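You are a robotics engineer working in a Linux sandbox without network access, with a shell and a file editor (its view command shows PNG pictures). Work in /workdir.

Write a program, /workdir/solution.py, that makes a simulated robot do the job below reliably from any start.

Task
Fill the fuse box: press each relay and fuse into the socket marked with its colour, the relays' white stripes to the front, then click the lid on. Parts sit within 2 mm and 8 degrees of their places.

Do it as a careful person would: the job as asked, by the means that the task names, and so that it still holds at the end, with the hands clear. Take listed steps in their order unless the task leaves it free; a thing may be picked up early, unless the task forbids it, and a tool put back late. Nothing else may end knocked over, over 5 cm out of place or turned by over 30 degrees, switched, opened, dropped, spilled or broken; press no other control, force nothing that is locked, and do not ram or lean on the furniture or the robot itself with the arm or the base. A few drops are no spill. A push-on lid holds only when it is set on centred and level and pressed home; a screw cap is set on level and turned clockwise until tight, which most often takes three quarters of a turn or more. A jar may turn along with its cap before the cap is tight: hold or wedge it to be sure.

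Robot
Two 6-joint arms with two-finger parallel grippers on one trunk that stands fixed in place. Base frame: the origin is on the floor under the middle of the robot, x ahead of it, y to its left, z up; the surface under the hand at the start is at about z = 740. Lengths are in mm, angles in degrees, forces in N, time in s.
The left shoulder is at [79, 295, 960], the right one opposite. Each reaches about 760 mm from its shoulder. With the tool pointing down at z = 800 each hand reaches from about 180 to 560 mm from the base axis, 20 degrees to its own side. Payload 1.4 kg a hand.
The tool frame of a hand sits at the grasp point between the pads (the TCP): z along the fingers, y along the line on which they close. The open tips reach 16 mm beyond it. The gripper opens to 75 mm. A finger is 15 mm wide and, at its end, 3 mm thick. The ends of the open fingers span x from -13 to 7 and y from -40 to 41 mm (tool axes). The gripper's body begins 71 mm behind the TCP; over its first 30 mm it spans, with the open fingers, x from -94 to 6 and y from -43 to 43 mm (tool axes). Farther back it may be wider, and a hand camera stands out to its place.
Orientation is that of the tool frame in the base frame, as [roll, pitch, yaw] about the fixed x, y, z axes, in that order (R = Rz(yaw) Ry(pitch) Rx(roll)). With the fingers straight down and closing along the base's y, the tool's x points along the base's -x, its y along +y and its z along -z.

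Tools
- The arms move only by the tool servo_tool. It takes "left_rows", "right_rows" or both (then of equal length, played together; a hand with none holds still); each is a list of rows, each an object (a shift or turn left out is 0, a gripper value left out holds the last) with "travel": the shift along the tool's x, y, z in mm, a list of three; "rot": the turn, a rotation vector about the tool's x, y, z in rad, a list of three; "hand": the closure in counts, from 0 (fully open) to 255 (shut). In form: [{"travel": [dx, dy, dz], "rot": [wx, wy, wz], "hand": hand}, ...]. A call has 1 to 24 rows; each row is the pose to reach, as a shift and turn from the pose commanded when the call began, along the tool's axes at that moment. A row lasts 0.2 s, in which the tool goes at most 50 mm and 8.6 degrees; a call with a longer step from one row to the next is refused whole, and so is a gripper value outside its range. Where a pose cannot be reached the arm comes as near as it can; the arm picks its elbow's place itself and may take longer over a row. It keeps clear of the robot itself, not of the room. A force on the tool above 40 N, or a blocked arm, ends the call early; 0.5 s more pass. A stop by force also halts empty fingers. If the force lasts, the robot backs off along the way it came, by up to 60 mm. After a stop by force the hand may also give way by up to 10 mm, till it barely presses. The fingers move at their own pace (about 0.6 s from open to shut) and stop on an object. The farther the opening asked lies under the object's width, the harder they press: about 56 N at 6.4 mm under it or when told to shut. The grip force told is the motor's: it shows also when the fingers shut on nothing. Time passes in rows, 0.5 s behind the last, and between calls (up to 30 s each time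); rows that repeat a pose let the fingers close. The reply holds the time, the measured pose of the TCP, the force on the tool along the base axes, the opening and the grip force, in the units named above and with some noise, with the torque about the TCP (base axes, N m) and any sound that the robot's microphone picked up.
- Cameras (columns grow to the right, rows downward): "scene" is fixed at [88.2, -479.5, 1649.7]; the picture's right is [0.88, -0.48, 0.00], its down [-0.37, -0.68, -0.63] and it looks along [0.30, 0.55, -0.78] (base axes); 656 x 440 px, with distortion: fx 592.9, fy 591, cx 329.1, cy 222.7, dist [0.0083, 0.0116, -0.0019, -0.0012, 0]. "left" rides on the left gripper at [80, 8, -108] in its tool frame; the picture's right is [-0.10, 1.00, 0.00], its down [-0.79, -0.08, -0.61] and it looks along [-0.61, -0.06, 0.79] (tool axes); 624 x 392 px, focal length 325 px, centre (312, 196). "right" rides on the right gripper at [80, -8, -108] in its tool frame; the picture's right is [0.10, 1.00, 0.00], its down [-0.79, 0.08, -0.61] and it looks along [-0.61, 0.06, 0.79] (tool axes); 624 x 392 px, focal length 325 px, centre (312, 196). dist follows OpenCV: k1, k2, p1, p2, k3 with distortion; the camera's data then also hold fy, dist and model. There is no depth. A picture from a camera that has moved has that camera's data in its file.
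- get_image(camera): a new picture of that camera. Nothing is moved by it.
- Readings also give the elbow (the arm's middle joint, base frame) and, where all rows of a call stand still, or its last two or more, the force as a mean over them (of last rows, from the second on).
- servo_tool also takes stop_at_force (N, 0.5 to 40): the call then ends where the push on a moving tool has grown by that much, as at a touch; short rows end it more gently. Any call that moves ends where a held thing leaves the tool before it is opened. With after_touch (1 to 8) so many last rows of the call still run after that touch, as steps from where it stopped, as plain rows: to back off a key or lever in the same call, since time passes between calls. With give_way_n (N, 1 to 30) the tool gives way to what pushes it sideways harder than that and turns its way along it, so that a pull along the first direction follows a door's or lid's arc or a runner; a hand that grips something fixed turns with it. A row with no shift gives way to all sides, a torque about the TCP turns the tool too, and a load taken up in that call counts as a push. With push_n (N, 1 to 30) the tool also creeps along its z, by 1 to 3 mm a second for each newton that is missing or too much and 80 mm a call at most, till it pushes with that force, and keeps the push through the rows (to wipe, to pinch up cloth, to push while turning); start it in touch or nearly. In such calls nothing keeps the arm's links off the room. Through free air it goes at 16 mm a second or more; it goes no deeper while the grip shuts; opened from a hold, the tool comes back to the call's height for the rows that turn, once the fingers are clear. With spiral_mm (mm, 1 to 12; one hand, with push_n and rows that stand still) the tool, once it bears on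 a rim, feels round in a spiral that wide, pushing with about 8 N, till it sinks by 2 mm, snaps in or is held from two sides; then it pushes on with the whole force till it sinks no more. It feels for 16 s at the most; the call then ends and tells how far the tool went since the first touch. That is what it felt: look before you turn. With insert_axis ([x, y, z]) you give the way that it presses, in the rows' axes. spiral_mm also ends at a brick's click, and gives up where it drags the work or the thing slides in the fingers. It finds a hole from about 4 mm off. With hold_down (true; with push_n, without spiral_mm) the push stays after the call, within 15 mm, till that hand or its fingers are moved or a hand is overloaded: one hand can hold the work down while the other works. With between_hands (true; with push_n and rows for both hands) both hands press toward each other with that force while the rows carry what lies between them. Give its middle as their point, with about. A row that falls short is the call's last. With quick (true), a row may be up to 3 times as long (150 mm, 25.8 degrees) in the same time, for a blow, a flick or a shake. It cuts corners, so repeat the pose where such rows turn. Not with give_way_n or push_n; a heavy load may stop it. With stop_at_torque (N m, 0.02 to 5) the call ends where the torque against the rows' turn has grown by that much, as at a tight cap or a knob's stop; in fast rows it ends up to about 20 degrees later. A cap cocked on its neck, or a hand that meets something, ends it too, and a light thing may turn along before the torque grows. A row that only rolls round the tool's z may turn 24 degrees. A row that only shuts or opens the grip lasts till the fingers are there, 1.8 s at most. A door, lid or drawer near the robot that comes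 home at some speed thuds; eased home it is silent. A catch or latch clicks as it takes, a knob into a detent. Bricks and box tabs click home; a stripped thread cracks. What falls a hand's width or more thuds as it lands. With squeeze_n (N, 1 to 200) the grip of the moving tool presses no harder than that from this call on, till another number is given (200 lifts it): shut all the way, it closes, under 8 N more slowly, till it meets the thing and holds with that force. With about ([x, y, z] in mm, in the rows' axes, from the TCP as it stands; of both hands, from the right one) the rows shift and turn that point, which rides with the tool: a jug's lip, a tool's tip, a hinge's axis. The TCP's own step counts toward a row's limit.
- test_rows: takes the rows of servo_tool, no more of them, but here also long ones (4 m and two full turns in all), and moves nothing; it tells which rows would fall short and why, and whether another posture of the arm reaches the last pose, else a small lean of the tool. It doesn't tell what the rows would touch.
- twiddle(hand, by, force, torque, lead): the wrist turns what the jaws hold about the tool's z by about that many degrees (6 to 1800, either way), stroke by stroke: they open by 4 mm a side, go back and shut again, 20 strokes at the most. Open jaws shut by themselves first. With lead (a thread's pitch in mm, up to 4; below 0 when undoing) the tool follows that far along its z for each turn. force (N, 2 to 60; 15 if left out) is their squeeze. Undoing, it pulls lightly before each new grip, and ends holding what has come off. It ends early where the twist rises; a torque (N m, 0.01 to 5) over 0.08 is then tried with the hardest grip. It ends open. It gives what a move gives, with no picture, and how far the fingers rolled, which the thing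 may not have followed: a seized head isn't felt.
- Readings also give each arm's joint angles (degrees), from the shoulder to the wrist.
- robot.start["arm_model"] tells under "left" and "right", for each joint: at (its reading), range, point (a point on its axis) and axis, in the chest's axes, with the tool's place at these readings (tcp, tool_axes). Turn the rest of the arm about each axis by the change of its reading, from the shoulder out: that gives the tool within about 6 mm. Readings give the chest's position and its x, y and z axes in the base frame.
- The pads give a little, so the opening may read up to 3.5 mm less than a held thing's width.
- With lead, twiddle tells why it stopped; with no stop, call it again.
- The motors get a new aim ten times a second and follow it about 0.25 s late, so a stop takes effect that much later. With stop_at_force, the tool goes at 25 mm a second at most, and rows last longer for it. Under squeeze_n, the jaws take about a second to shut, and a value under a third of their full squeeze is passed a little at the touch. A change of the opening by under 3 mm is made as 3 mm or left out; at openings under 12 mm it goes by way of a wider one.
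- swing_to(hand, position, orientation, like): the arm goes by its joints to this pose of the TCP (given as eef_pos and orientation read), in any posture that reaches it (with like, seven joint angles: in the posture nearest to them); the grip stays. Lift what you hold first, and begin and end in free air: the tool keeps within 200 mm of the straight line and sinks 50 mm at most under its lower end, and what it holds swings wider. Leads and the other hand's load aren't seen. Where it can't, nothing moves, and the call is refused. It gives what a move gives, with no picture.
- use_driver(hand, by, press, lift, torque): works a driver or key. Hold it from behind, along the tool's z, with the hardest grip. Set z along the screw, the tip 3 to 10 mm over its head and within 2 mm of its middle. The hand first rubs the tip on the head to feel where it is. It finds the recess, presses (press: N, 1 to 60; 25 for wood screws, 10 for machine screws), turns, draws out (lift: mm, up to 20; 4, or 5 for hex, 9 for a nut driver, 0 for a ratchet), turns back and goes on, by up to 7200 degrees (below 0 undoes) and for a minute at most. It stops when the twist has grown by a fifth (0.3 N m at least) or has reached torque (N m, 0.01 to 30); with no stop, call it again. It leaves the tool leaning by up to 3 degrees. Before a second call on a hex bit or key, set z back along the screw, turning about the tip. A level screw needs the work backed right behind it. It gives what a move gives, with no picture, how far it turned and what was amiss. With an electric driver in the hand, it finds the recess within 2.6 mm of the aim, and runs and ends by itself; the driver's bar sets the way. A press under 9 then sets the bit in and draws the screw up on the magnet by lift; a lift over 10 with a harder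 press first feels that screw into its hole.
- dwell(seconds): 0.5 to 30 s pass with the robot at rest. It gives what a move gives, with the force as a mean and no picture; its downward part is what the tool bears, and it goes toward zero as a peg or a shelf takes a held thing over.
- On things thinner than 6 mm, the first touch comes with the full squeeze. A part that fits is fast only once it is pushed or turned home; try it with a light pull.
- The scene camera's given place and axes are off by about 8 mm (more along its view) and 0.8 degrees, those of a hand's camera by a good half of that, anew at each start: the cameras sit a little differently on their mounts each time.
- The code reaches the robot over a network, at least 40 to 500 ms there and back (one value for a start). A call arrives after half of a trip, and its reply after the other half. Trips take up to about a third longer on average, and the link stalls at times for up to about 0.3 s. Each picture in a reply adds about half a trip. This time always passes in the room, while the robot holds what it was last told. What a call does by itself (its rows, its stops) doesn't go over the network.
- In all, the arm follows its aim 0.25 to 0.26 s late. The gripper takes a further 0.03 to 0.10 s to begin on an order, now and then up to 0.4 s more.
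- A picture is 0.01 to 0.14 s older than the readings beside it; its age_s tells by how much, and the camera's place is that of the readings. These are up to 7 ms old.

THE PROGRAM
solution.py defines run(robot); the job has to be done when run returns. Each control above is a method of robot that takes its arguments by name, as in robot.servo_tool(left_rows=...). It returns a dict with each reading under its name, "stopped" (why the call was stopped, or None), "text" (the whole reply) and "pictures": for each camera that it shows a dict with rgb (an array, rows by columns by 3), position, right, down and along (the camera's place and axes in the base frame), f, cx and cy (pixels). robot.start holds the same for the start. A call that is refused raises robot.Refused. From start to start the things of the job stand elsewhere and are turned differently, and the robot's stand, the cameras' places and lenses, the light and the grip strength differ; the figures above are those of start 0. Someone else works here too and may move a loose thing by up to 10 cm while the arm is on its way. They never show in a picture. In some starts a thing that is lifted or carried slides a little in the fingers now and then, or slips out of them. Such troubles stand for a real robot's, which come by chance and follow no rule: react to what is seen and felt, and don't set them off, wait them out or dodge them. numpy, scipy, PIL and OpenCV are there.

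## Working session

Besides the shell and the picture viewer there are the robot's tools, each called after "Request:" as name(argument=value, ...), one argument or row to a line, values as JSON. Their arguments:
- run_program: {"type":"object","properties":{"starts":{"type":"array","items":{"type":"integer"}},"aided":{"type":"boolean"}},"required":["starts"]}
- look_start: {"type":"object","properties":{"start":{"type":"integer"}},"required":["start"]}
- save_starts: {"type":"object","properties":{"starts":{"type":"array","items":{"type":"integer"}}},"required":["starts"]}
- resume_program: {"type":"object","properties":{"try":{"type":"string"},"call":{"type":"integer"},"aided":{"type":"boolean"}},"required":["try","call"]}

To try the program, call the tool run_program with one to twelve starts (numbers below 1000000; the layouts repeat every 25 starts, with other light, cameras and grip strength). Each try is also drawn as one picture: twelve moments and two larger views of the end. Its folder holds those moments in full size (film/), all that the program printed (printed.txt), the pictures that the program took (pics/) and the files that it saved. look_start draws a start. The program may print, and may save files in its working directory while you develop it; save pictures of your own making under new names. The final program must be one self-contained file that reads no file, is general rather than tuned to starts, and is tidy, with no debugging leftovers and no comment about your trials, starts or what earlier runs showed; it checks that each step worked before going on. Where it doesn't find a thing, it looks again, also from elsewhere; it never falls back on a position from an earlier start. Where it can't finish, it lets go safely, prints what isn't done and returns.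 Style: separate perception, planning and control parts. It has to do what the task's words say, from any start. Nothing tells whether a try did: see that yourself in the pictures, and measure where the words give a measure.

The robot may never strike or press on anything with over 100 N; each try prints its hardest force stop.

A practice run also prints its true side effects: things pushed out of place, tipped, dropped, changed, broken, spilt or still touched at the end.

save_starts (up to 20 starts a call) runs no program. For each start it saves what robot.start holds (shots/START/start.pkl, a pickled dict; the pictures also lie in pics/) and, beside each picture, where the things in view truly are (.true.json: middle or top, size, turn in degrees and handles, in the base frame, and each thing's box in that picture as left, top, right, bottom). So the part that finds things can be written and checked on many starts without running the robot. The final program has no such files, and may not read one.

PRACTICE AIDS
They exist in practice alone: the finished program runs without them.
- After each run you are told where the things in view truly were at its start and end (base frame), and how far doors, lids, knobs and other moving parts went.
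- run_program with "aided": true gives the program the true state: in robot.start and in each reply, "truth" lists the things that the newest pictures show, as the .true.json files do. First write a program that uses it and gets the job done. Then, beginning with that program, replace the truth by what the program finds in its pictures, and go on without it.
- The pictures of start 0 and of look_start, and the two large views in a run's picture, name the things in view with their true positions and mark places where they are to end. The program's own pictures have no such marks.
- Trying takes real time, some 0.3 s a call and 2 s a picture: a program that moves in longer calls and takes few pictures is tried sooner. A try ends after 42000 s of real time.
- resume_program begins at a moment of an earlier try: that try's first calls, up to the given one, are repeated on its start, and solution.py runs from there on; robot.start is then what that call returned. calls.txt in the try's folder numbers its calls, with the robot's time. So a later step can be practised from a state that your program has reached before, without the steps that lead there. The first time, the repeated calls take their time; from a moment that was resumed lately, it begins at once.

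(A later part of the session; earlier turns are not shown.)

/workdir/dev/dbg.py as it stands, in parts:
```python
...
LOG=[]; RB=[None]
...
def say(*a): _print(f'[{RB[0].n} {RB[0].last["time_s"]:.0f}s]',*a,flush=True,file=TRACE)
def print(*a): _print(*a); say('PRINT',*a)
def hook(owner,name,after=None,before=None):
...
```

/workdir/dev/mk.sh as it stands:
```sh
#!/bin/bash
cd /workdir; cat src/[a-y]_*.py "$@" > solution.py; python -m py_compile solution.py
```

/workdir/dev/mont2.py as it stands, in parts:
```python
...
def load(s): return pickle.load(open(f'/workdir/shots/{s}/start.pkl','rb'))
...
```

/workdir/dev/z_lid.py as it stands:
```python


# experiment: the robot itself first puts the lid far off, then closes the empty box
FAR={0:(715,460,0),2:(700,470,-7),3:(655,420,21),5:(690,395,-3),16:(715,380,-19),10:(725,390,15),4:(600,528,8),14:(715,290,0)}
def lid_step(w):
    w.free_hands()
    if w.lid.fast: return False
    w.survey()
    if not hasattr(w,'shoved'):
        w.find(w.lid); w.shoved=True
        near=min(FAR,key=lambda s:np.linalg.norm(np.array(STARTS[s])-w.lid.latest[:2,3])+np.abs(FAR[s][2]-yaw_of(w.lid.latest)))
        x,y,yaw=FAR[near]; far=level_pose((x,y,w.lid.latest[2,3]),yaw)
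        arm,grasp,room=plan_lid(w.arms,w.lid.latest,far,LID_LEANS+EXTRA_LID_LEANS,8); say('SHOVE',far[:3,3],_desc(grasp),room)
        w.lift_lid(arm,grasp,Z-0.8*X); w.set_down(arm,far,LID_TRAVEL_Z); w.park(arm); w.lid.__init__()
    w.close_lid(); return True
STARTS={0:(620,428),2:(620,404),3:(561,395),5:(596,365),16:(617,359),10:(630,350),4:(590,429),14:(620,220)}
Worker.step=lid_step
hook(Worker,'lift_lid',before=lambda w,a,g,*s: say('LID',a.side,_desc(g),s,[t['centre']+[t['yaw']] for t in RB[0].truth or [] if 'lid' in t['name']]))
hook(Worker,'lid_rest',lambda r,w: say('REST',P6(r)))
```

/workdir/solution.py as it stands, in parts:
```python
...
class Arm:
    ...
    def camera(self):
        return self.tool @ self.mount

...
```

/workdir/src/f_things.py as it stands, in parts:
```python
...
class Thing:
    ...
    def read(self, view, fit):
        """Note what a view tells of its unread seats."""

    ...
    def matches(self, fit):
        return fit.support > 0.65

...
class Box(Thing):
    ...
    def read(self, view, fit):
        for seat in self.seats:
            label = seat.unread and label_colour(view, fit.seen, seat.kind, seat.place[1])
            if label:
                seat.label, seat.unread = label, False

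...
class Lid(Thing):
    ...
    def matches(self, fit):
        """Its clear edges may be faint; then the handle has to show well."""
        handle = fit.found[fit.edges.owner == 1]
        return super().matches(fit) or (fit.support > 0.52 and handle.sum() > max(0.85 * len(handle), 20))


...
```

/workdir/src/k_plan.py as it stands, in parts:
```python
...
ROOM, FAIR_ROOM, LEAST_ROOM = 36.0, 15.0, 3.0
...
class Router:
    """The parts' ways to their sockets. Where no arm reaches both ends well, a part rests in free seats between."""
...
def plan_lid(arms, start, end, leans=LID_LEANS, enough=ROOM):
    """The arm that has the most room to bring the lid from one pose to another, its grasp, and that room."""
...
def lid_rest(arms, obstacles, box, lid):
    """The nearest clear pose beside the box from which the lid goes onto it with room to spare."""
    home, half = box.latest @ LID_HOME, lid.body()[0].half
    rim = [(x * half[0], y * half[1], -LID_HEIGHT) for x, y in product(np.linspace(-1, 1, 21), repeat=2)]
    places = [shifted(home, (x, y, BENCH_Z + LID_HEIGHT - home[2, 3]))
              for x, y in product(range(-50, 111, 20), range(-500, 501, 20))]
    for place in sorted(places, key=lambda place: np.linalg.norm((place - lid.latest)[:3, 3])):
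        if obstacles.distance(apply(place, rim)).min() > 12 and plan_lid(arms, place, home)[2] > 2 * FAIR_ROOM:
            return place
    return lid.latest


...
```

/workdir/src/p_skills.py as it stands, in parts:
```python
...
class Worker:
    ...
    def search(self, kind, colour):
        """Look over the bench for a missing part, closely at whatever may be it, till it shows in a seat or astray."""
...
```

```bash
cd /workdir && cat > dev/t100.py <<'EOF'
import glob,re,pickle,numpy as np
from scipy.spatial.transform import Rotation
for f in sorted(glob.glob('/workdir/runs/0*/trace.txt')):
    T=open(f).read().split('\n')
    idx=[i for i,l in enumerate(T) if 'took' in l and re.search(r'gap 6[5-9]',l)]
    if not idx: continue
    try: L={e['n']:e for e in pickle.load(open(f.replace('trace.txt','log.pkl'),'rb'))}
    except Exception as e: continue
    for k,i in enumerate(idx):
        seg=T[i:(idx[k+1] if k+1<len(idx) else None)]
        n=int(T[i][1:].split()[0]); e=L[n]
        if e['name']!='servo_tool': continue
        side='left' if 'left_rows' in e['kw'] else 'right'
        R=Rotation.from_euler('xyz',e['r'][side+'_orientation'],degrees=True).as_matrix()
        lean=np.degrees(np.arccos(-R[2,2]))
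        ib=[l for l in seg if 'inbox' in l]; sup=[float(re.search(r'sup (\S+)',l)[1]) for l in seg if 'held' in l and 'sup' in l]
        if not ib and not any('pressed' in l for l in seg): continue
        print(f.split('/')[3],side,'lean %.0f'%lean,'inbox',len(ib),'sup %.2f'%(np.median(sup) if sup else 0),'ok' if any('pressed True' in l for l in seg) else 'FAIL')
EOF
python dev/t100.py
```

```text
020_start10 left lean 29 inbox 1 sup 0.79 ok
020_start13 left lean 28 inbox 1 sup 0.76 ok
020_start16 left lean 29 inbox 1 sup 0.71 ok
020_start3 left lean 26 inbox 1 sup 0.72 ok
020_start5 left lean 30 inbox 1 sup 0.76 ok
020_start6 left lean 28 inbox 1 sup 0.74 ok
020_start9 left lean 28 inbox 1 sup 0.73 ok
025_start1 left lean 27 inbox 1 sup 0.80 ok
025_start13 left lean 28 inbox 1 sup 0.77 ok
025_start16 left lean 29 inbox 1 sup 0.72 ok
025_start20 left lean 29 inbox 1 sup 0.74 ok
025_start4 left lean 26 inbox 1 sup 0.75 ok
025_start7 left lean 30 inbox 1 sup 0.81 ok
028_start20 left lean 29 inbox 4 sup 0.72 FAIL
028_start20 left lean 29 inbox 1 sup 0.73 ok
028_start3 left lean 26 inbox 1 sup 0.72 ok
028_start7 left lean 30 inbox 1 sup 0.79 ok
029_start12 left lean 28 inbox 1 sup 0.84 ok
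029_start15 left lean 29 inbox 1 sup 0.76 ok
029_start18 left lean 30 inbox 5 sup 0.81 ok
029_start2 left lean 32 inbox 1 sup 0.77 ok
029_start4 left lean 26 inbox 1 sup 0.79 ok
031_start0 left lean 38 inbox 1 sup 0.81 ok
031_start16 left lean 33 inbox 1 sup 0.76 ok
031_start2 left lean 36 inbox 5 sup 0.72 ok
031_start3 left lean 34 inbox 16 sup 0.69 FAIL
031_start3 left lean 33 inbox 1 sup 0.77 ok
031_start4 left lean 26 inbox 1 sup 0.75 ok
031_start5 left lean 33 inbox 1 sup 0.75 ok
```

```bash
cd /workdir && cat > dev/t101.py <<'EOF'
import glob,re,pickle,numpy as np,sys
for run in sys.argv[1:]:
    f=f'/workdir/runs/{run}/trace.txt'; T=open(f).read().split('\n')
    L={e['n']:e for e in pickle.load(open(f.replace('trace.txt','log.pkl'),'rb'))}
    idx=[i for i,l in enumerate(T) if 'took' in l and re.search(r'gap 6[5-9]',l)]
    print('==',run)
    for l in T[idx[0]:]:
        if any(k in l for k in ('took','held','inbox','pressed','Setback')):
            n=int(l[1:].split()[0]); e=L[n]
            tr=[(t['centre'],t['yaw'],t['tilt']) for t in (e['r'].get('truth') or []) if 'lid' in t['name']] if e['name']=='get_image' and 'held' in l else ''
            print(re.sub(' +',' ',l)[:150],tr)
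EOF
python dev/t101.py 028_start20 029_start18 031_start2 029_start2 031_start0 031_start16
```

```text
== 028_start20
[464 888s] took [-2.32 -0.76 0.09 0.14 0.3 0.07] gap 67.7 
[468 897s] held [ 1.08 0.41 -0.1 0.25 -0.33 0.06] sup 0.69 149 [([525.0, 21.0, 843.0], -90.0, 1)]
[470 903s] held [ 1.09 0.42 -0.12 0.26 -0.24 0.11] sup 0.72 154 [([520.0, 23.0, 813.0], -89.0, 1)]
[472 909s] held [ 0.97 0.41 -0.09 0.19 -0.07 -0.01] sup 0.71 153 [([524.0, 17.0, 809.0], -89.0, 0)]
[472 909s] inbox [ 1.75 -2.17 44.57 -0.54 -0.3 0.21] F [-5.4 3.9 2.4] lead [-2.2 1.93 -7.06] 
[474 912s] held [ 0.88 0.4 -0.08 0.25 0.18 -0.1 ] sup 0.72 156 [([522.0, 18.0, 818.0], -89.0, 1)]
[476 919s] held [ 0.56 0.41 -0.02 0.24 1.03 -0.16] sup 0.72 154 [([522.0, 17.0, 809.0], -89.0, 0)]
[476 919s] inbox [-0.22 -2.43 44.46 -0.53 -0.14 0.16] F [ 3. -2.6 5.3] lead [-1.79 0.94 -6.59] 
[478 922s] held [ 0.52 0.36 0. 0.1 -0.2 -1.2 ] sup 0.72 153 [([522.0, 19.0, 818.0], -89.0, 0)]
[480 928s] held [ 0.45 0.4 -0.04 0.24 1.07 -0.18] sup 0.70 150 [([521.0, 18.0, 809.0], -89.0, 1)]
[480 928s] inbox [-1.13 -1.27 44.56 -0.23 0.34 0.49] F [-4.6 4.5 1.4] lead [-0.08 0.18 -7.15] 
[482 932s] held [ 0.58 0.39 -0.09 0.3 1.31 -0.13] sup 0.72 155 [([521.0, 20.0, 817.0], -89.0, 1)]
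[484 938s] held [ 0.6 0.39 -0.08 0.26 1.19 -0.17] sup 0.71 153 [([520.0, 19.0, 807.0], -90.0, 0)]
[484 938s] inbox [-2.39 -0.4 42.48 -0.28 -0.14 -0.42] F [-1. 1.2 1. ] lead [ 1.27 0.27 -5.22] 
[484 938s] PRINT Setback: the lid doesn't click on. 
[496 961s] took [-1.13 -0.04 -1.34 0.27 0.45 -0.09] gap 67.7 
[499 966s] held [-0.43 0.73 0. 0.35 0.33 -0.2 ] sup 0.85 182 [([519.0, 20.0, 845.0], -90.0, 0)]
[501 972s] held [-1.09 -0.27 0.33 0.38 0.25 -0.04] sup 0.73 157 [([519.0, 20.0, 820.0], -90.0, 1)]
[503 978s] held [-1.23 -0.28 0.37 0.3 0.52 -0.15] sup 0.69 149 [([520.0, 20.0, 802.0], -90.0, 0)]
[503 978s] inbox [-1.45 -0.2 37.24 -0.18 -0.1 0.01] F [ 3.3 -2.8 5.6] lead [-1.01 -0.95 -0.79] 
[505 983s] pressed True [(498, -1.5), (500, 0.7), (502, 5.6), (504, 17.4), (505, 1.4)] 
== 029_start18
[468 908s] took [-0.04 0.55 -0.03 0.15 0.49 0.28] gap 67.6 
[472 918s] held [ 0.16 -0.61 -0.14 0.52 0.18 0.52] sup 0.91 193 [([516.0, 19.0, 843.0], -91.0, 0)]
[474 921s] held [-0.39 -0.24 0.11 0.47 0.64 0.46] sup 0.81 172 [([517.0, 20.0, 819.0], -90.0, 0)]
[476 928s] held [-0.27 -0.33 0.03 0.49 0.68 0.45] sup 0.83 176 [([520.0, 20.0, 802.0], -90.0, 0)]
[476 928s] inbox None F [-3. 2.6 2.7] lead [ 0.37 0.46 -0.85] 
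[478 931s] held [-0.73 -0.2 0.2 0.49 1.49 0.45] sup 0.77 163 [([521.0, 22.0, 812.0], -90.0, 0)]
[480 937s] held [-0.7 -0.27 0.16 0.5 1.62 0.44] sup 0.81 170 [([520.0, 20.0, 804.0], -90.0, 1)]
[480 937s] inbox None F [ 1.7 -1.5 -0.8] lead [ 0.91 0.48 -2.38] 
[482 940s] held [-0.38 -0.48 -0. 0.53 1.39 0.43] sup 0.87 186 [([522.0, 20.0, 818.0], -90.0, 1)]
[484 947s] held [-0.81 -0.23 0.19 0.5 1.8 0.42] sup 0.80 167 [([520.0, 21.0, 806.0], -90.0, 1)]
[484 947s] inbox [-1.32 0.51 41.25 -0.1 -0.12 0.15] F [-4.3 4. -0.7] lead [ 0.79 0.76 -4.49] 
[486 950s] held [-0.91 -0.2 0.24 0.48 1.88 0.4 ] sup 0.77 162 [([520.0, 21.0, 806.0], -90.0, 1)]
[486 950s] inbox None F [-3.7 3.2 -0.6] lead [ 1. 0.36 -4.39] 
[488 953s] held [-0.69 -0.26 0.16 0.46 1.6 0.32] sup 0.80 169 [([521.0, 21.0, 819.0], -90.0, 1)]
[490 960s] held [-0.67 -0.25 0.17 0.34 1.23 0.14] sup 0.75 159 [([520.0, 21.0, 804.0], -90.0, 1)]
[490 960s] inbox [-1.42 0.28 39.35 0.02 -0.68 -0.24] F [-1. 0.3 -0.1] lead [ 0.53 -0.65 -2.6 ] 
[494 968s] pressed True [(487, -2.5), (489, -0.1), (491, 11.6), (492, 15.0), (493, 21.3), (494, -8.5)] 
== 031_start2
[22 51s] took [-0.73 0.27 0.19 -0.17 0.28 0.27] gap 67.8 
[36 82s] took [-2.7 0.25 -0.83 -0.06 0.52 0.41] gap 67.8 
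[49 106s] took [-0.91 0.98 -0.1 0.42 0.13 0.41] gap 67.5 
[53 116s] held [ 0.4 0.33 0.08 0.24 1.47 -0.12] sup 0.70 147 [([517.0, 74.0, 842.0], -90.0, 2)]
[55 119s] held [ 1.05 0.22 -0.09 -0.13 -0.31 -0.74] sup 0.72 155 [([522.0, 73.0, 818.0], -89.0, 1)]
[57 123s] held [ 0.43 0.2 -0. -0.25 1.24 -0.89] sup 0.72 151 [([526.0, 69.0, 809.0], -89.0, 0)]
[57 123s] inbox [ 3.28 -0.65 44.19 -0.44 0.12 -0.15] F [-4.7 4. 7.6] lead [-3.63 0.68 -6.59] 
[59 126s] held [-0. 0.19 0.01 -0.24 2.78 -1. ] sup 0.73 153 [([526.0, 69.0, 808.0], -89.0, 1)]
[59 126s] inbox [ 3.62 -0.67 43.67 -0.4 0.55 -0.17] F [ 3.7 -0.8 7.7] lead [-8.1 1.16 -6.52] 
[61 129s] held [-0.12 0.19 0.03 -0.22 3.11 -0.97] sup 0.73 154 [([526.0, 69.0, 809.0], -89.0, 0)]
[61 129s] inbox [ 2.99 -0.71 44.27 -0.37 0.12 -0.03] F [2.3 1.5 6.3] lead [-11.71 2.01 -7.16] 
[63 132s] held [-0.13 0.19 0.09 -0.39 2.5 -1.23] sup 0.80 167 [([525.0, 69.0, 810.0], -89.0, 1)]
[63 132s] inbox [ 1.91 -0.76 45.07 -0.53 -1.26 -0.05] F [ 5.6 -1. 4.9] lead [-14.29 2.48 -8.18] 
[66 137s] held [-0.09 0.18 0.02 -0.25 3.04 -1.03] sup 0.79 165 [([522.0, 68.0, 817.0], -89.0, 1)]
[68 141s] held [-0.13 0.16 0.02 -0.24 3.06 -1.04] sup 0.72 152 [([520.0, 69.0, 803.0], -90.0, 1)]
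[68 141s] inbox [-2.2 -0.73 38.18 0.11 0.15 -0.46] F [0.4 0. 5.1] lead [ 0.98 0.78 -1.71] 
[71 147s] pressed True [(64, 4.5), (65, -1.4), (67, 5.1), (69, 18.9), (70, 24.6), (71, -1.3)] 
== 029_start2
[451 995s] took [-0.96 -0.17 0.16 0.07 0.04 0.32] gap 67.5 
[455 1005s] held [-0.26 -0.3 0.63 0.37 0.78 0.66] sup 0.84 179 [([519.0, 74.0, 843.0], -90.0, 1)]
[457 1012s] held [0.19 0.77 0.42 0.15 0.37 0.23] sup 0.77 162 [([518.0, 71.0, 817.0], -90.0, 1)]
[459 1019s] held [-0.25 0.68 0.64 0.19 0.76 0.27] sup 0.72 151 [([520.0, 70.0, 803.0], -90.0, 1)]
[459 1019s] inbox [-1.68 0.25 38.14 -0. 0.16 -0.03] F [ 0.8 -0.2 1. ] lead [ 0.03 -0.57 -1.52] 
[462 1026s] pressed True [(456, -0.6), (458, 1.0), (460, 16.5), (461, 21.5), (462, -3.3)] 
== 031_start0
[22 52s] took [-0.85 -1.11 1.75 -0.07 0.21 0.18] gap 67.6 
[36 83s] took [-2.32 -2.25 -0.73 -0.16 0.57 0.19] gap 67.6 
[49 107s] took [-1.7 0.61 -0.78 0.05 0.09 -0.02] gap 67.6 
[53 117s] held [ 0.24 -0.43 -5.22 0.42 -0.1 0.21] sup 0.87 186 [([519.0, 115.0, 838.0], -91.0, 1)]
[55 120s] held [ 0.11 -0.34 -5.18 0.42 0. 0.25] sup 0.81 174 [([518.0, 120.0, 819.0], -90.0, 1)]
[57 124s] held [ 0.11 -0.31 -5.16 0.4 0.1 0.2 ] sup 0.76 165 [([520.0, 120.0, 803.0], -90.0, 0)]
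[57 124s] inbox [-0.42 0.1 37.53 -0.26 0.25 -0.11] F [-0.1 -0.3 2.7] lead [-0.75 -0.85 -1.33] 
[60 130s] pressed True [(54, -1.1), (56, 2.7), (58, 18.9), (59, 27.1), (60, -1.6)] 
== 031_start16
[22 46s] took [-0.76 1.15 -0.66 0.21 0.28 0.13] gap 67.6 
[34 69s] PRINT Setback: the lid isn't where it was. 
[40 79s] PRINT Setback: the lid isn't where it was. 
[46 89s] PRINT Setback: the lid isn't where it was. 
[54 104s] took [-1.62 -0.21 -1.71 0.23 0.62 -0.1 ] gap 67.8 
[67 125s] took [-1.59 0.67 -0.1 0.39 0.05 0.06] gap 67.6 
[71 133s] held [0.81 0.09 0.18 0.71 0.48 0.27] sup 0.89 189 [([521.0, 24.0, 846.0], 90.0, 1)]
[73 137s] held [0.82 0.04 0.18 0.65 0.28 0.27] sup 0.76 163 [([518.0, 24.0, 817.0], 90.0, 1)]
[75 140s] held [0.84 0.03 0.12 0.6 0.12 0.22] sup 0.71 151 [([520.0, 20.0, 802.0], 90.0, 0)]
[75 140s] inbox [-0.46 -0.4 36.91 -0.08 -0.43 0.19] F [ 4.5 -3.3 2.8] lead [-0.38 0.62 -1.09] 
[77 144s] pressed True [(70, -1.4), (72, -1.3), (74, 2.8), (76, 17.5), (77, -1.1)] 
```

```bash
cd /workdir && cat > dev/t102.py <<'EOF'
"""replay a log, printing lid fit stats"""
import sys,pickle,os,cv2,numpy as np
run=sys.argv[1]; last=int(sys.argv[2]); src=open(f'/workdir/runs/{run}/solution.py').read()
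L=pickle.load(open(f'/workdir/runs/{run}/log.pkl','rb')); os.makedirs('/tmp/rp'+run,exist_ok=True); os.chdir('/tmp/rp'+run)
S=pickle.load(open(f'/workdir/shots/{run.split("start")[1]}/start.pkl','rb'))
class Done(BaseException): pass
class R:
    start=S; Refused=type('Refused',(Exception,),{}); i=0
    def __getattr__(s,name):
        def call(**kw):
            e=L[s.i]; s.i+=1
            if e['n']>last: raise Done
            assert e['name']==name,(e['n'],name); r=e['r']
            if name=='get_image': r=dict(r,pictures={c:{**p,'rgb':cv2.imdecode(p['rgb'],1)} for c,p in r['pictures'].items()})
            return r
        return call
G={'__name__':'sol'}; exec(src,G); rb=R()
exec(open('/workdir/dev/lib.py').read().split('def overlay')[1].split('def readpose')[0].join(['def overlay','']),G)
ims=[];labs=[]
oldfit=G['Thing'].fit; oldm=G['Lid'].matches; lastfit=[None]
def m(t,fit): lastfit[0]=fit; return oldm(t,fit)
G['Lid'].matches=m
def fit(t,arm,view,**k):
    lastfit[0]=None; r=oldfit(t,arm,view,**k)
    if t.name=='lid':
        f=lastfit[0]
        if f:
            h=f.found[f.edges.owner==1]; p=arm.camera@f.seen
            print(rb.i,'ok' if r else 'NO','sup %.2f'%f.support,f.count,'handle',h.sum(),len(h),G['P6'](p),[(t['centre'],t['yaw']) for t in L[rb.i-1]['r']['truth'] if 'lid' in t['name']])
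            ims.append(G['overlay'](view,[f],1)); labs.append(rb.i)
        else: print(rb.i,'implausible')
    return r
G['Thing'].fit=fit
oldr=G['lid_rest']
def lr(arms,obs,box,lid):
    home=box.latest@G['LID_HOME']
    print('home room',[(a.side,G['plan_lid']([a],home,home)[2]) for a in arms],home[:3,3])
    return oldr(arms,obs,box,lid)
G['lid_rest']=lr
try: G['run'](rb)
except Done: pass
G['montage'](ims[-9:],3,'lid'+run[-2:],labs[-9:])
EOF
python dev/t102.py 031_start10 50 & python dev/t102.py 031_start16 54 > /tmp/o16; wait; cat /tmp/o16; python dev/t102.py 031_start14 28; python dev/t102.py 031_start4 60
```

```text
19 ok sup 0.88 224 handle 48 54 [626.33 345.18 786.3    1.31  -0.53  11.67] [([630.0, 350.0, 773.0], -75.0)]
21 ok sup 0.68 161 handle 93 93 [619.16 343.4  786.04   1.1    0.69  11.96] [([630.0, 350.0, 773.0], -75.0)]
23 ok sup 0.56 127 handle 105 105 [622.05 342.57 787.25   0.09   0.07  11.81] [([630.0, 350.0, 773.0], -75.0)]
33 ok sup 0.86 176 handle 36 40 [737.48 370.74 786.63  -0.91  -0.4   14.27] [([735.0, 399.0, 773.0], -72.0)]
home room [('left', np.float64(40.391282877677895)), ('right', np.float64(38.56117173501232))] [512.95  27.94 816.35]
35 NO sup 0.48 110 handle 97 97 [726.04 392.58 788.59   2.     0.56  17.45] [([735.0, 399.0, 773.0], -72.0)]
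Setback: the lid isn't where it was.
37 ok sup 0.77 169 handle 55 62 [732.38 389.34 787.88   0.35  -0.63  14.81] [([735.0, 399.0, 773.0], -72.0)]
home room [('left', np.float64(41.26309112673766)), ('right', np.float64(38.56117173501232))] [512.95  27.94 816.35]
39 NO sup 0.51 120 handle 96 96 [724.11 390.03 786.51   0.42   0.48  14.26] [([735.0, 399.0, 773.0], -72.0)]
Setback: the lid isn't where it was.
41 ok sup 0.76 167 handle 54 60 [728.42 386.38 786.01   0.05   0.01  14.81] [([735.0, 399.0, 773.0], -72.0)]
home room [('left', np.float64(41.26056718331097)), ('right', np.float64(38.56117173501232))] [512.95  27.94 816.35]
43 ok sup 0.53 125 handle 96 96 [724.1  389.38 786.38   0.41   0.57  14.24] [([735.0, 399.0, 773.0], -72.0)]
45 NO sup 0.46 106 handle 106 106 [725.11 391.16 788.23   0.46   1.75  16.63] [([735.0, 399.0, 773.0], -72.0)]
Setback: the lid isn't where it was.
47 ok sup 0.80 183 handle 51 58 [731.9  383.57 787.69  -0.45  -0.54  14.8 ] [([735.0, 399.0, 773.0], -72.0)]
home room [('left', np.float64(41.17715349818188)), ('right', np.float64(38.56117173501232))] [512.95  27.94 816.35]
49 NO sup 0.51 121 handle 93 93 [725.14 389.01 788.17   0.41   0.41  14.19] [([735.0, 399.0, 773.0], -72.0)]
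Setback: the lid isn't where it was.
16 ok sup 0.93 223 handle 55 56 [606.71 365.01 785.48  -0.1    0.13 -17.83] [([617.0, 359.0, 773.0], 71.0)]
18 ok sup 0.83 194 handle 82 93 [608.25 363.68 786.49  -0.57   0.21 -18.67] [([617.0, 359.0, 773.0], 71.0)]
20 ok sup 0.84 191 handle 102 108 [610.   362.64 786.63   0.02   0.08 -19.17] [([617.0, 359.0, 773.0], 71.0)]
30 ok sup 0.88 179 handle 40 40 [718.15 384.57 788.58   0.69  -0.38 -17.48] [([724.0, 376.0, 773.0], 72.0)]
home room [('left', np.float64(43.610335541975324)), ('right', np.float64(37.252781162704885))] [525.99   9.33 813.61]
32 ok sup 0.58 134 handle 84 95 [715.21 380.59 788.11  -0.66   0.08 -18.43] [([724.0, 376.0, 773.0], 72.0)]
34 NO sup 0.51 116 handle 107 111 [713.8  380.61 788.82  -0.09   1.84 -19.52] [([724.0, 376.0, 773.0], 72.0)]
Setback: the lid isn't where it was.
36 ok sup 0.84 186 handle 52 59 [717.49 382.68 787.66   0.4   -0.37 -17.83] [([724.0, 376.0, 773.0], 72.0)]
home room [('left', np.float64(43.72764190122693)), ('right', np.float64(37.252781162704885))] [525.99   9.33 813.61]
38 ok sup 0.58 135 handle 82 94 [714.18 381.64 786.68  -0.48   0.2  -18.54] [([724.0, 376.0, 773.0], 72.0)]
40 NO sup 0.50 112 handle 105 109 [713.51 380.73 788.15  -0.13   1.75 -19.72] [([724.0, 376.0, 773.0], 72.0)]
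Setback: the lid isn't where it was.
42 ok sup 0.81 188 handle 53 59 [716.93 382.89 788.65   0.4   -0.28 -18.  ] [([724.0, 376.0, 773.0], 72.0)]
home room [('left', np.float64(43.7274189214214)), ('right', np.float64(37.252781162704885))] [525.99   9.33 813.61]
44 ok sup 0.59 137 handle 84 95 [713.51 382.35 787.13  -0.47   0.36 -18.58] [([724.0, 376.0, 773.0], 72.0)]
46 NO sup 0.51 116 handle 108 111 [713.44 381.08 788.57  -0.07   1.76 -19.58] [([724.0, 376.0, 773.0], 72.0)]
Setback: the lid isn't where it was.
48 ok sup 0.81 187 handle 53 59 [717.32 383.24 788.79   0.5   -0.35 -17.88] [([724.0, 376.0, 773.0], 72.0)]
home room [('left', np.float64(43.70490123260025)), ('right', np.float64(37.252781162704885))] [525.99   9.33 813.61]
50 ok sup 0.57 133 handle 82 94 [714.57 381.54 787.32  -0.36   0.61 -18.44] [([724.0, 376.0, 773.0], 72.0)]
52 ok sup 0.53 119 handle 109 111 [715.16 380.53 790.72  -0.06   2.11 -19.9 ] [([724.0, 376.0, 773.0], 72.0)]
13 ok sup 0.84 222 handle 55 55 [606.91 214.52 786.65   0.4   -0.51  -2.3 ] [([620.0, 220.0, 773.0], -90.0)]
15 ok sup 0.70 168 handle 76 86 [607.03 214.37 787.64   0.69   0.34  -1.65] [([620.0, 220.0, 773.0], -90.0)]
17 ok sup 0.71 163 handle 105 106 [607.38 214.26 789.55  -0.07   0.22  -1.78] [([620.0, 220.0, 773.0], -90.0)]
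27 ok sup 0.87 160 handle 40 40 [724.03 281.92 787.4    0.29  -0.58  -0.21] [([731.0, 298.0, 773.0], -88.0)]
home room [('left', np.float64(28.17606029622176)), ('right', np.float64(47.72305434281614))] [511.4  -74.67 814.98]
Setback: the lid is out of reach.
16 ok sup 0.97 223 handle 53 59 [608.21 428.84 781.38  -0.16  -0.41   6.8 ] [([590.0, 429.0, 773.0], -82.0)]
18 ok sup 0.88 236 handle 81 84 [604.67 432.86 779.28   0.22   0.09   7.25] [([590.0, 429.0, 773.0], -82.0)]
20 ok sup 0.89 220 handle 103 104 [605.23 430.19 779.36   0.16   0.06   6.91] [([590.0, 429.0, 773.0], -82.0)]
30 ok sup 0.99 168 handle 69 69 [601.78 525.76 781.11   0.34   0.17   8.88] [([585.0, 527.0, 773.0], -81.0)]
32 ok sup 0.98 244 handle 115 115 [602.03 528.63 780.67   0.34  -0.28   8.89] [([585.0, 527.0, 773.0], -81.0)]
34 NO sup 0.58 68 handle 33 72 [501.12 523.17 811.17  -4.17   6.12   4.84] [([509.0, 575.0, 773.0], -79.0)]
Setback: the lid isn't where it was.
36 ok sup 0.91 149 handle 48 48 [525.52 574.03 781.42   0.61  -0.14  10.67] [([509.0, 575.0, 773.0], -79.0)]
38 ok sup 0.79 195 handle 99 113 [523.44 572.46 779.96  -0.78   0.11  10.17] [([509.0, 575.0, 773.0], -79.0)]
40 ok sup 0.76 188 handle 105 118 [523.37 576.02 780.07   0.11   0.06  10.22] [([509.0, 575.0, 773.0], -79.0)]
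Not done: relay place 1 of the fuse box isn't filled; relay place 2 of the fuse box isn't filled; relay place 3 of the fuse box isn't filled; relay place 4 of the fuse box isn't filled; relay place 5 of the fuse box isn't filled; fuse place 1 of the fuse box isn't filled; fuse place 2 of the fuse box isn't filled; fuse place 3 of the fuse box isn't filled; fuse place 4 of the fuse box isn't filled; fuse place 5 of the fuse box isn't filled; fuse place 6 of the fuse box isn't filled; fuse place 7 of the fuse box isn't filled; fuse place 8 of the fuse box isn't filled.
```

```bash
cd /workdir && cat dev/ed.py && python - <<'EOF'
exec(open('/workdir/dev/ed.py').read())
EOF
python - <<'EOF'
import re
p='/workdir/src/f_things.py'; s=open(p).read()
old='''        """Its clear edges may be faint; then the handle has to show well."""
        handle = fit.found[fit.edges.owner == 1]
        return super().matches(fit) or (fit.support > 0.52 and handle.sum() > max(0.85 * len(handle), 20))
'''
new='''        """Its clear edges may be faint; the better the handle shows, the fewer of them are needed."""
        handle = fit.found[fit.edges.owner == 1]
        return fit.support > 0.65 - (handle.sum() / 350 if handle.sum() > 0.85 * len(handle) else 0)
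'''
assert old in s; open(p,'w').write(s.replace(old,new))
p='/workdir/src/k_plan.py'; s=open(p).read()
old='plan_lid(arms, place, home)[2] > 2 * FAIR_ROOM:'
assert old in s; open(p,'w').write(s.replace(old,'plan_lid(arms, place, home)[2] > FAIR_ROOM + 8:'))
EOF
cat > dev/z_strand.py <<'EOF'


# experiment: the first part has no way by seats; the job ends after two parts
_next=Router.next_carry; STR=[0]
def next_carry(r):
    if not STR[0]: STR[0]=1; return None
    return _next(r)
Router.next_carry=next_carry
hook(Worker,'pick',before=lambda w,c: say('PICK',c.arm.side,c.source.holds,c.lean,c.room))
if int(''.join(ch for ch in str(len(LOG)) if ch.isdigit()))==0:
    _step=Worker.step if 'lid_step' not in globals() else STEP0
    def step(w):
        near=min(STARTS,key=lambda s:np.linalg.norm(np.array(STARTS[s])-LID0[0]))
        if np.linalg.norm(np.array(STARTS[near])-LID0[0])<2: return lid_step(w)
        if sum(s.done for s in w.box.seats)>=2: return False
        return _step(w)
    Worker.step=step
EOF
cat > dev/z_strand.py <<'EOF'


# experiment: the first part has no way by seats; the job ends after two parts
_next=Router.next_carry; STR=[0]
def next_carry(r):
    if not STR[0]: STR[0]=1; return None
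    return _next(r)
Router.next_carry=next_carry
hook(Worker,'pick',before=lambda w,c: say('PICK',c.arm.side,c.source.holds,c.lean,c.room))
_step=Worker.step
Worker.step=lambda w: sum(s.done for s in w.box.seats)<2 and _step(w)
EOF
dev/mk.sh dev/dbg.py dev/z_lid.py && echo built
```

```text
def sub(p,*pairs):
    p='/workdir/'+p; s=open(p).read()
    for a,b in pairs:
        assert s.count(a)==1,(p,a,s.count(a)); s=s.replace(a,b)
    open(p,'w').write(s)
def cut(p,a,b,new):
    p='/workdir/'+p; s=open(p).read(); assert s.count(a)==1,(a,s.count(a)); i=s.index(a); j=s.index(b,i) if b else len(s)
    open(p,'w').write(s[:i]+new+s[j:])
built
```

Request:
run_program(
  starts=[10,14,16,5],
  aided=true,
)

```text
start 10: the program ran to its end; ended at 134 s after 66 calls; force stops 0; side effects: none; picture: runs/032_start10/film.png
truly, at the start (base frame, mm): grey relay middle [319.0, 270.0, 767.0], turned -61.0 degrees; black relay middle [348.0, 219.0, 767.0], turned -61.0 degrees; purple relay middle [356.0, 324.0, 767.0], turned -61.0 degrees; black relay middle [384.0, 273.0, 767.0], turned -61.0 degrees; grey relay middle [291.0, 321.0, 767.0], turned -61.0 degrees; orange fuse middle [369.0, -134.0, 765.0], turned -85.0 degrees; yellow fuse middle [311.0, -139.0, 765.0], turned -85.0 degrees; blue fuse middle [381.0, -272.0, 765.0], turned -85.0 degrees; green fuse middle [319.0, -231.0, 765.0], turned -85.0 degrees; red fuse middle [377.0, -226.0, 765.0], turned -85.0 degrees; yellow fuse middle [315.0, -185.0, 765.0], turned -85.0 degrees; orange fuse middle [373.0, -180.0, 765.0], turned -85.0 degrees; green fuse middle [323.0, -277.0, 765.0], turned -85.0 degrees; fuse box lid middle [630.0, 350.0, 773.0], turned -75.0 degrees; fuse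 holder middle [346.0, -205.0, 750.0], turned -85.0 degrees; relay holder middle [345.0, 284.0, 750.0], turned -61.0 degrees
truly, at the end (base frame, mm): purple relay middle [356.0, 324.0, 767.0], turned -61.0 degrees; black relay middle [384.0, 273.0, 767.0], turned -61.0 degrees; grey relay middle [291.0, 321.0, 767.0], turned -61.0 degrees; yellow fuse middle [311.0, -139.0, 765.0], turned -85.0 degrees; blue fuse middle [381.0, -272.0, 765.0], turned -85.0 degrees; green fuse middle [319.0, -231.0, 765.0], turned -85.0 degrees; red fuse middle [377.0, -226.0, 765.0], turned -85.0 degrees; yellow fuse middle [315.0, -185.0, 765.0], turned -85.0 degrees; orange fuse middle [373.0, -180.0, 765.0], turned -85.0 degrees; green fuse middle [323.0, -277.0, 765.0], turned -85.0 degrees; fuse box lid middle [520.0, 20.0, 801.0], turned -90.0 degrees; relay holder middle [345.0, 284.0, 750.0], turned -61.0 degrees; fuse holder middle [346.0, -205.0, 750.0], turned -85.0 degrees; scrap tray middle [405.0, -770.0, 754.0], turned -90.0 degrees
Not done: relay place 1 of the fuse box isn't filled; relay place 2 of the fuse box isn't filled; relay place 3 of the fuse box isn't filled; relay place 4 of the fuse box isn't filled; relay place 5 of the fuse box isn't filled; fuse place 1 of the fuse box isn't filled; fuse place 2 of the fuse box isn't filled; fuse place 3 of the fuse box isn't filled; fuse place 4 of the fuse box isn't filled; fuse place 5 of the fuse box isn't filled; fuse place 6 of the fuse box isn't filled; fuse place 7 of the fuse box isn't filled; fuse place 8 of the fuse box isn't filled.

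start 14: the program ran to its end; ended at 123 s after 61 calls; force stops 0; side effects: none; picture: runs/032_start14/film.png
truly, at the start (base frame, mm): black relay middle [456.0, 113.0, 767.0], turned -70.0 degrees; black relay middle [501.0, 160.0, 767.0], turned -70.0 degrees; grey relay middle [416.0, 222.0, 767.0], turned -70.0 degrees; orange fuse middle [570.0, -321.0, 765.0], turned -112.0 degrees; yellow fuse middle [517.0, -299.0, 765.0], turned -112.0 degrees; blue fuse middle [519.0, -449.0, 765.0], turned -112.0 degrees; green fuse middle [482.0, -385.0, 765.0], turned -112.0 degrees; red fuse middle [536.0, -406.0, 765.0], turned -112.0 degrees; yellow fuse middle [499.0, -342.0, 765.0], turned -112.0 degrees; orange fuse middle [553.0, -364.0, 765.0], turned -112.0 degrees; green fuse middle [465.0, -427.0, 765.0], turned -112.0 degrees; fuse box lid middle [620.0, 220.0, 773.0], turned -90.0 degrees; relay holder middle [463.0, 177.0, 750.0], turned -70.0 degrees; fuse holder middle [518.0, -374.0, 750.0], turned -112.0 degrees
truly, at the end (base frame, mm): black relay middle [456.0, 113.0, 767.0], turned -70.0 degrees; black relay middle [501.0, 160.0, 767.0], turned -70.0 degrees; grey relay middle [416.0, 222.0, 767.0], turned -70.0 degrees; orange fuse middle [570.0, -321.0, 765.0], turned -112.0 degrees; yellow fuse middle [517.0, -299.0, 765.0], turned -112.0 degrees; blue fuse middle [519.0, -449.0, 765.0], turned -112.0 degrees; green fuse middle [482.0, -385.0, 765.0], turned -112.0 degrees; red fuse middle [536.0, -406.0, 765.0], turned -112.0 degrees; yellow fuse middle [499.0, -342.0, 765.0], turned -112.0 degrees; orange fuse middle [553.0, -364.0, 765.0], turned -112.0 degrees; green fuse middle [465.0, -427.0,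 765.0], turned -112.0 degrees; fuse box lid middle [520.0, -80.0, 801.0], turned -90.0 degrees; fuse holder middle [518.0, -374.0, 750.0], turned -112.0 degrees; relay holder middle [463.0, 177.0, 750.0], turned -70.0 degrees
Not done: relay place 1 of the fuse box isn't filled; relay place 2 of the fuse box isn't filled; relay place 3 of the fuse box isn't filled; relay place 4 of the fuse box isn't filled; relay place 5 of the fuse box isn't filled; fuse place 1 of the fuse box isn't filled; fuse place 2 of the fuse box isn't filled; fuse place 3 of the fuse box isn't filled; fuse place 4 of the fuse box isn't filled; fuse place 5 of the fuse box isn't filled; fuse place 6 of the fuse box isn't filled; fuse place 7 of the fuse box isn't filled; fuse place 8 of the fuse box isn't filled.

start 16: the program ran to its end; ended at 122 s after 64 calls; force stops 0; side effects: none; picture: runs/032_start16/film.png
truly, at the start (base frame, mm): grey relay middle [388.0, 271.0, 767.0], turned -112.0 degrees; black relay middle [366.0, 217.0, 767.0], turned -112.0 degrees; purple relay middle [452.0, 276.0, 767.0], turned -112.0 degrees; black relay middle [431.0, 222.0, 767.0], turned -112.0 degrees; grey relay middle [410.0, 325.0, 767.0], turned -112.0 degrees; orange fuse middle [602.0, -167.0, 765.0], turned -72.0 degrees; yellow fuse middle [546.0, -185.0, 765.0], turned -72.0 degrees; blue fuse middle [643.0, -299.0, 765.0], turned -72.0 degrees; green fuse middle [574.0, -273.0, 765.0], turned -72.0 degrees; red fuse middle [629.0, -255.0, 765.0], turned -72.0 degrees; yellow fuse middle [560.0, -229.0, 765.0], turned -72.0 degrees; orange fuse middle [615.0, -211.0, 765.0], turned -72.0 degrees; green fuse middle [588.0, -316.0, 765.0], turned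 -72.0 degrees; fuse box lid middle [617.0, 359.0, 773.0], turned 71.0 degrees; relay holder middle [415.0, 260.0, 750.0], turned -112.0 degrees; scrap tray middle [405.0, -770.0, 754.0], turned -90.0 degrees
truly, at the end (base frame, mm): grey relay middle [388.0, 271.0, 767.0], turned -112.0 degrees; black relay middle [366.0, 217.0, 767.0], turned -112.0 degrees; purple relay middle [452.0, 276.0, 767.0], turned -112.0 degrees; black relay middle [431.0, 222.0, 767.0], turned -112.0 degrees; grey relay middle [410.0, 325.0, 767.0], turned -112.0 degrees; orange fuse middle [602.0, -167.0, 765.0], turned -72.0 degrees; yellow fuse middle [546.0, -185.0, 765.0], turned -72.0 degrees; blue fuse middle [643.0, -299.0, 765.0], turned -72.0 degrees; red fuse middle [629.0, -255.0, 765.0], turned -72.0 degrees; orange fuse middle [615.0, -211.0, 765.0], turned -72.0 degrees; green fuse middle [588.0, -316.0, 765.0], turned -72.0 degrees; fuse box lid middle [520.0, 20.0, 801.0], turned 90.0 degrees; relay holder middle [415.0, 260.0, 750.0], turned -112.0 degrees; fuse holder middle [595.0, -242.0, 750.0], turned -72.0 degrees
Not done: relay place 1 of the fuse box isn't filled; relay place 2 of the fuse box isn't filled; relay place 3 of the fuse box isn't filled; relay place 4 of the fuse box isn't filled; relay place 5 of the fuse box isn't filled; fuse place 1 of the fuse box isn't filled; fuse place 2 of the fuse box isn't filled; fuse place 3 of the fuse box isn't filled; fuse place 4 of the fuse box isn't filled; fuse place 5 of the fuse box isn't filled; fuse place 6 of the fuse box isn't filled; fuse place 7 of the fuse box isn't filled; fuse place 8 of the fuse box isn't filled.

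start 5: the program ran to its end; ended at 120 s after 64 calls; force stops 0; side effects: none; picture: runs/032_start5/film.png
truly, at the start (base frame, mm): grey relay middle [354.0, 277.0, 767.0], turned -70.0 degrees; black relay middle [374.0, 222.0, 767.0], turned -70.0 degrees; purple relay middle [398.0, 324.0, 767.0], turned -70.0 degrees; black relay middle [418.0, 270.0, 767.0], turned -70.0 degrees; grey relay middle [334.0, 331.0, 767.0], turned -70.0 degrees; orange fuse middle [400.0, -200.0, 765.0], turned -113.0 degrees; yellow fuse middle [347.0, -178.0, 765.0], turned -113.0 degrees; blue fuse middle [347.0, -328.0, 765.0], turned -113.0 degrees; green fuse middle [311.0, -263.0, 765.0], turned -113.0 degrees; red fuse middle [365.0, -285.0, 765.0], turned -113.0 degrees; yellow fuse middle [329.0, -220.0, 765.0], turned -113.0 degrees; orange fuse middle [383.0, -243.0, 765.0], turned -113.0 degrees; green fuse middle [294.0, -305.0, 765.0], turned -113.0 degrees; fuse box lid middle [596.0, 365.0, 773.0], turned -93.0 degrees; fuse holder middle [347.0, -253.0, 750.0], turned -113.0 degrees; relay holder middle [381.0, 287.0, 750.0], turned -70.0 degrees
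truly, at the end (base frame, mm): orange fuse middle [400.0, -200.0, 765.0], turned -113.0 degrees; yellow fuse middle [347.0, -178.0, 765.0], turned -113.0 degrees; blue fuse middle [347.0, -328.0, 765.0], turned -113.0 degrees; green fuse middle [311.0, -263.0, 765.0], turned -113.0 degrees; red fuse middle [365.0, -285.0, 765.0], turned -113.0 degrees; yellow fuse middle [329.0, -220.0, 765.0], turned -113.0 degrees; orange fuse middle [383.0, -243.0, 765.0], turned -113.0 degrees; green fuse middle [294.0, -305.0, 765.0], turned -113.0 degrees; fuse box lid middle [520.0, 20.0, 801.0], turned -90.0 degrees; relay holder middle [381.0, 287.0, 750.0], turned -70.0 degrees; fuse holder middle [347.0, -253.0, 750.0], turned -113.0 degrees; scrap tray middle [405.0, -770.0, 754.0], turned -90.0 degrees
Not done: relay place 1 of the fuse box isn't filled; relay place 2 of the fuse box isn't filled; relay place 3 of the fuse box isn't filled; relay place 4 of the fuse box isn't filled; relay place 5 of the fuse box isn't filled; fuse place 1 of the fuse box isn't filled; fuse place 2 of the fuse box isn't filled; fuse place 3 of the fuse box isn't filled; fuse place 4 of the fuse box isn't filled; fuse place 5 of the fuse box isn't filled; fuse place 6 of the fuse box isn't filled; fuse place 7 of the fuse box isn't filled; fuse place 8 of the fuse box isn't filled.
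```

```bash
cd /workdir && dev/mk.sh dev/dbg.py dev/z_strand.py && echo built
```

```text
built
```

Request:
run_program(
  starts=[7,13],
  aided=true,
)

```text
start 7: the program ran to its end; ended at 190 s after 101 calls; force stops 0; side effects: none; picture: runs/033_start7/film.png
truly, at the start (base frame, mm): grey relay middle [441.0, 302.0, 767.0], turned -104.0 degrees; black relay middle [427.0, 246.0, 767.0], turned -104.0 degrees; purple relay middle [504.0, 317.0, 767.0], turned -104.0 degrees; black relay middle [490.0, 260.0, 767.0], turned -104.0 degrees; grey relay middle [454.0, 359.0, 767.0], turned -104.0 degrees; orange fuse middle [536.0, -232.0, 765.0], turned -107.0 degrees; yellow fuse middle [481.0, -215.0, 765.0], turned -107.0 degrees; blue fuse middle [496.0, -364.0, 765.0], turned -107.0 degrees; green fuse middle [454.0, -303.0, 765.0], turned -107.0 degrees; red fuse middle [509.0, -320.0, 765.0], turned -107.0 degrees; yellow fuse middle [467.0, -259.0, 765.0], turned -107.0 degrees; orange fuse middle [523.0, -276.0, 765.0], turned -107.0 degrees; green fuse middle [440.0, -347.0, 765.0], turned -107.0 degrees; fuse box lid middle [622.0, 333.0, 773.0], turned -91.0 degrees; relay holder middle [469.0, 295.0, 750.0], turned -104.0 degrees; fuse holder middle [488.0, -289.0, 750.0], turned -107.0 degrees
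truly, at the end (base frame, mm): grey relay middle [552.0, -80.0, 784.0], turned -90.0 degrees; black relay middle [427.0, 246.0, 767.0], turned -104.0 degrees; purple relay middle [504.0, 317.0, 767.0], turned -104.0 degrees; black relay middle [490.0, 260.0, 767.0], turned -104.0 degrees; grey relay middle [552.0, 120.0, 784.0], turned -91.0 degrees; orange fuse middle [536.0, -232.0, 765.0], turned -107.0 degrees; yellow fuse middle [481.0, -215.0, 765.0], turned -107.0 degrees; blue fuse middle [496.0, -364.0, 765.0], turned -107.0 degrees; green fuse middle [454.0, -303.0, 765.0], turned -107.0 degrees; red fuse middle [509.0, -320.0, 765.0], turned -107.0 degrees; yellow fuse middle [467.0, -259.0, 765.0], turned -107.0 degrees; orange fuse middle [523.0, -276.0, 765.0], turned -107.0 degrees; green fuse middle [440.0, -347.0, 765.0], turned -107.0 degrees; fuse box lid middle [622.0, 333.0, 773.0], turned -91.0 degrees; relay holder middle [469.0, 295.0, 750.0], turned -104.0 degrees; fuse holder middle [488.0, -289.0, 750.0], turned -107.0 degrees
Not done: relay place 2 of the fuse box isn't filled; relay place 3 of the fuse box isn't filled; relay place 4 of the fuse box isn't filled; fuse place 1 of the fuse box isn't filled; fuse place 2 of the fuse box isn't filled; fuse place 3 of the fuse box isn't filled; fuse place 4 of the fuse box isn't filled; fuse place 5 of the fuse box isn't filled; fuse place 6 of the fuse box isn't filled; fuse place 7 of the fuse box isn't filled; fuse place 8 of the fuse box isn't filled; the lid isn't on.

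start 13: the program ran to its end; ended at 188 s after 102 calls; force stops 0; side effects: none; picture: runs/033_start13/film.png
truly, at the start (base frame, mm): grey relay middle [444.0, 302.0, 767.0], turned -97.0 degrees; black relay middle [436.0, 244.0, 767.0], turned -97.0 degrees; purple relay middle [505.0, 323.0, 767.0], turned -97.0 degrees; black relay middle [498.0, 266.0, 767.0], turned -97.0 degrees; grey relay middle [451.0, 360.0, 767.0], turned -97.0 degrees; orange fuse middle [396.0, -174.0, 765.0], turned -64.0 degrees; yellow fuse middle [344.0, -199.0, 765.0], turned -64.0 degrees; blue fuse middle [456.0, -299.0, 765.0], turned -64.0 degrees; green fuse middle [384.0, -282.0, 765.0], turned -64.0 degrees; red fuse middle [436.0, -257.0, 765.0], turned -64.0 degrees; yellow fuse middle [364.0, -241.0, 765.0], turned -64.0 degrees; orange fuse middle [416.0, -216.0, 765.0], turned -64.0 degrees; green fuse middle [403.0, -324.0, 765.0], turned -64.0 degrees; fuse box lid middle [627.0, 311.0, 773.0], turned -96.0 degrees; relay holder middle [473.0, 298.0, 750.0], turned -97.0 degrees; fuse holder middle [400.0, -249.0, 750.0], turned -64.0 degrees
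truly, at the end (base frame, mm): grey relay middle [552.0, -80.0, 784.0], turned -89.0 degrees; black relay middle [436.0, 244.0, 767.0], turned -97.0 degrees; purple relay middle [505.0, 323.0, 767.0], turned -97.0 degrees; black relay middle [498.0, 266.0, 767.0], turned -97.0 degrees; grey relay middle [552.0, 120.0, 783.0], turned -91.0 degrees; orange fuse middle [396.0, -174.0, 765.0], turned -64.0 degrees; yellow fuse middle [344.0, -199.0, 765.0], turned -64.0 degrees; blue fuse middle [456.0, -299.0, 765.0], turned -64.0 degrees; green fuse middle [384.0, -282.0, 765.0], turned -64.0 degrees; red fuse middle [436.0, -257.0, 765.0], turned -64.0 degrees; yellow fuse middle [364.0, -241.0, 765.0], turned -64.0 degrees; orange fuse middle [416.0, -216.0, 765.0], turned -64.0 degrees; green fuse middle [403.0, -324.0, 765.0], turned -64.0 degrees; fuse box lid middle [627.0, 311.0, 773.0], turned -96.0 degrees; fuse holder middle [400.0, -249.0, 750.0], turned -64.0 degrees; relay holder middle [473.0, 298.0, 750.0], turned -97.0 degrees
Not done: relay place 2 of the fuse box isn't filled; relay place 3 of the fuse box isn't filled; relay place 4 of the fuse box isn't filled; fuse place 1 of the fuse box isn't filled; fuse place 2 of the fuse box isn't filled; fuse place 3 of the fuse box isn't filled; fuse place 4 of the fuse box isn't filled; fuse place 5 of the fuse box isn't filled; fuse place 6 of the fuse box isn't filled; fuse place 7 of the fuse box isn't filled; fuse place 8 of the fuse box isn't filled; the lid isn't on.
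```

```bash
cd /workdir && for s in 7 13; do echo == $s; grep -E "PICK|CARRY|STRAY|REGRASP|DRAG|seat|PRINT|CRASH|END|Trace" runs/033_start$s/trace.txt | cut -c1-200; done
```

```text
== 7
[12 29s] PICK left grey 20 53.25942833089921
[29 59s] STRAY grey relay (array([329.37, 358.21, 737.46,   0.  ,   0.  , -13.7 ]), 'pins', array([-0., -0., -1.])) [([331.0, 357.0, 759.0], -104.0, 0)]
[29 59s] REGRASP ('left', 28.0, 'yaw -14 lean 22', '->', 'relay place 1 of the fuse box', np.float64(29.921789441287274))
[45 96s]   seat relay place 1 of the fuse box (grey) grey rise 7.4 False
[45 96s] CARRY left grey from fuse box (31.5, 100.0) to relay place 1 of the fuse box lean 24 room 42
[45 96s] PICK left grey 24 41.77894575781714
[63 121s]   seat relay place 1 of the fuse box (grey) grey rise 0.0 True
[63 121s] CARRY left grey from relay holder (-29, 0) to relay place 3 of the fuse box lean 32 room 43
[63 121s] PICK left grey 32 43.09555739494798
[80 149s]   seat relay place 3 of the fuse box (purple) grey rise 7.3 False
[80 149s] CARRY right grey from fuse box (31.5, 0.0) to relay place 5 of the fuse box lean 36 room 44
[80 149s] PICK right grey 36 43.661420648807386
[100 186s]   seat relay place 5 of the fuse box (grey) grey rise 0.0 True
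[101 190s] PRINT Not done: relay place 2 of the fuse box isn't filled; relay place 3 of the fuse box isn't filled; relay place 4 of the fuse box isn't filled; fuse place 1 of the fuse box isn't filled
[101 190s] END cpu 32 pictures 34
== 13
[12 28s] PICK left grey 20 57.626184856270896
[29 57s] STRAY grey relay (array([328.56, 358.42, 739.22,   0.  ,   0.  ,  -7.7 ]), 'pins', array([-0., -0., -1.])) [([337.0, 359.0, 759.0], -97.0, 0)]
[29 57s] REGRASP ('left', 28.0, 'yaw -8 lean 22', '->', 'relay place 1 of the fuse box', np.float64(28.68790773688798))
[45 94s]   seat relay place 1 of the fuse box (grey) grey rise 7.5 False
[45 94s] CARRY left grey from fuse box (31.5, 100.0) to relay place 1 of the fuse box lean 20 room 38
[45 94s] PICK left grey 20 38.29695879285793
[64 119s]   seat relay place 1 of the fuse box (grey) grey rise 0.0 True
[64 119s] CARRY left grey from relay holder (-29, 0) to relay place 3 of the fuse box lean 28 room 40
[64 119s] PICK left grey 28 40.13392332033111
[81 147s]   seat relay place 3 of the fuse box (purple) grey rise 7.3 False
[81 147s] CARRY right grey from fuse box (31.5, 0.0) to relay place 5 of the fuse box lean 36 room 43
[81 147s] PICK right grey 36 43.342060516070376
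[101 184s]   seat relay place 5 of the fuse box (grey) grey rise 0.0 True
[102 188s] PRINT Not done: relay place 2 of the fuse box isn't filled; relay place 3 of the fuse box isn't filled; relay place 4 of the fuse box isn't filled; fuse place 1 of the fuse box isn't filled
[102 188s] END cpu 33 pictures 34
```

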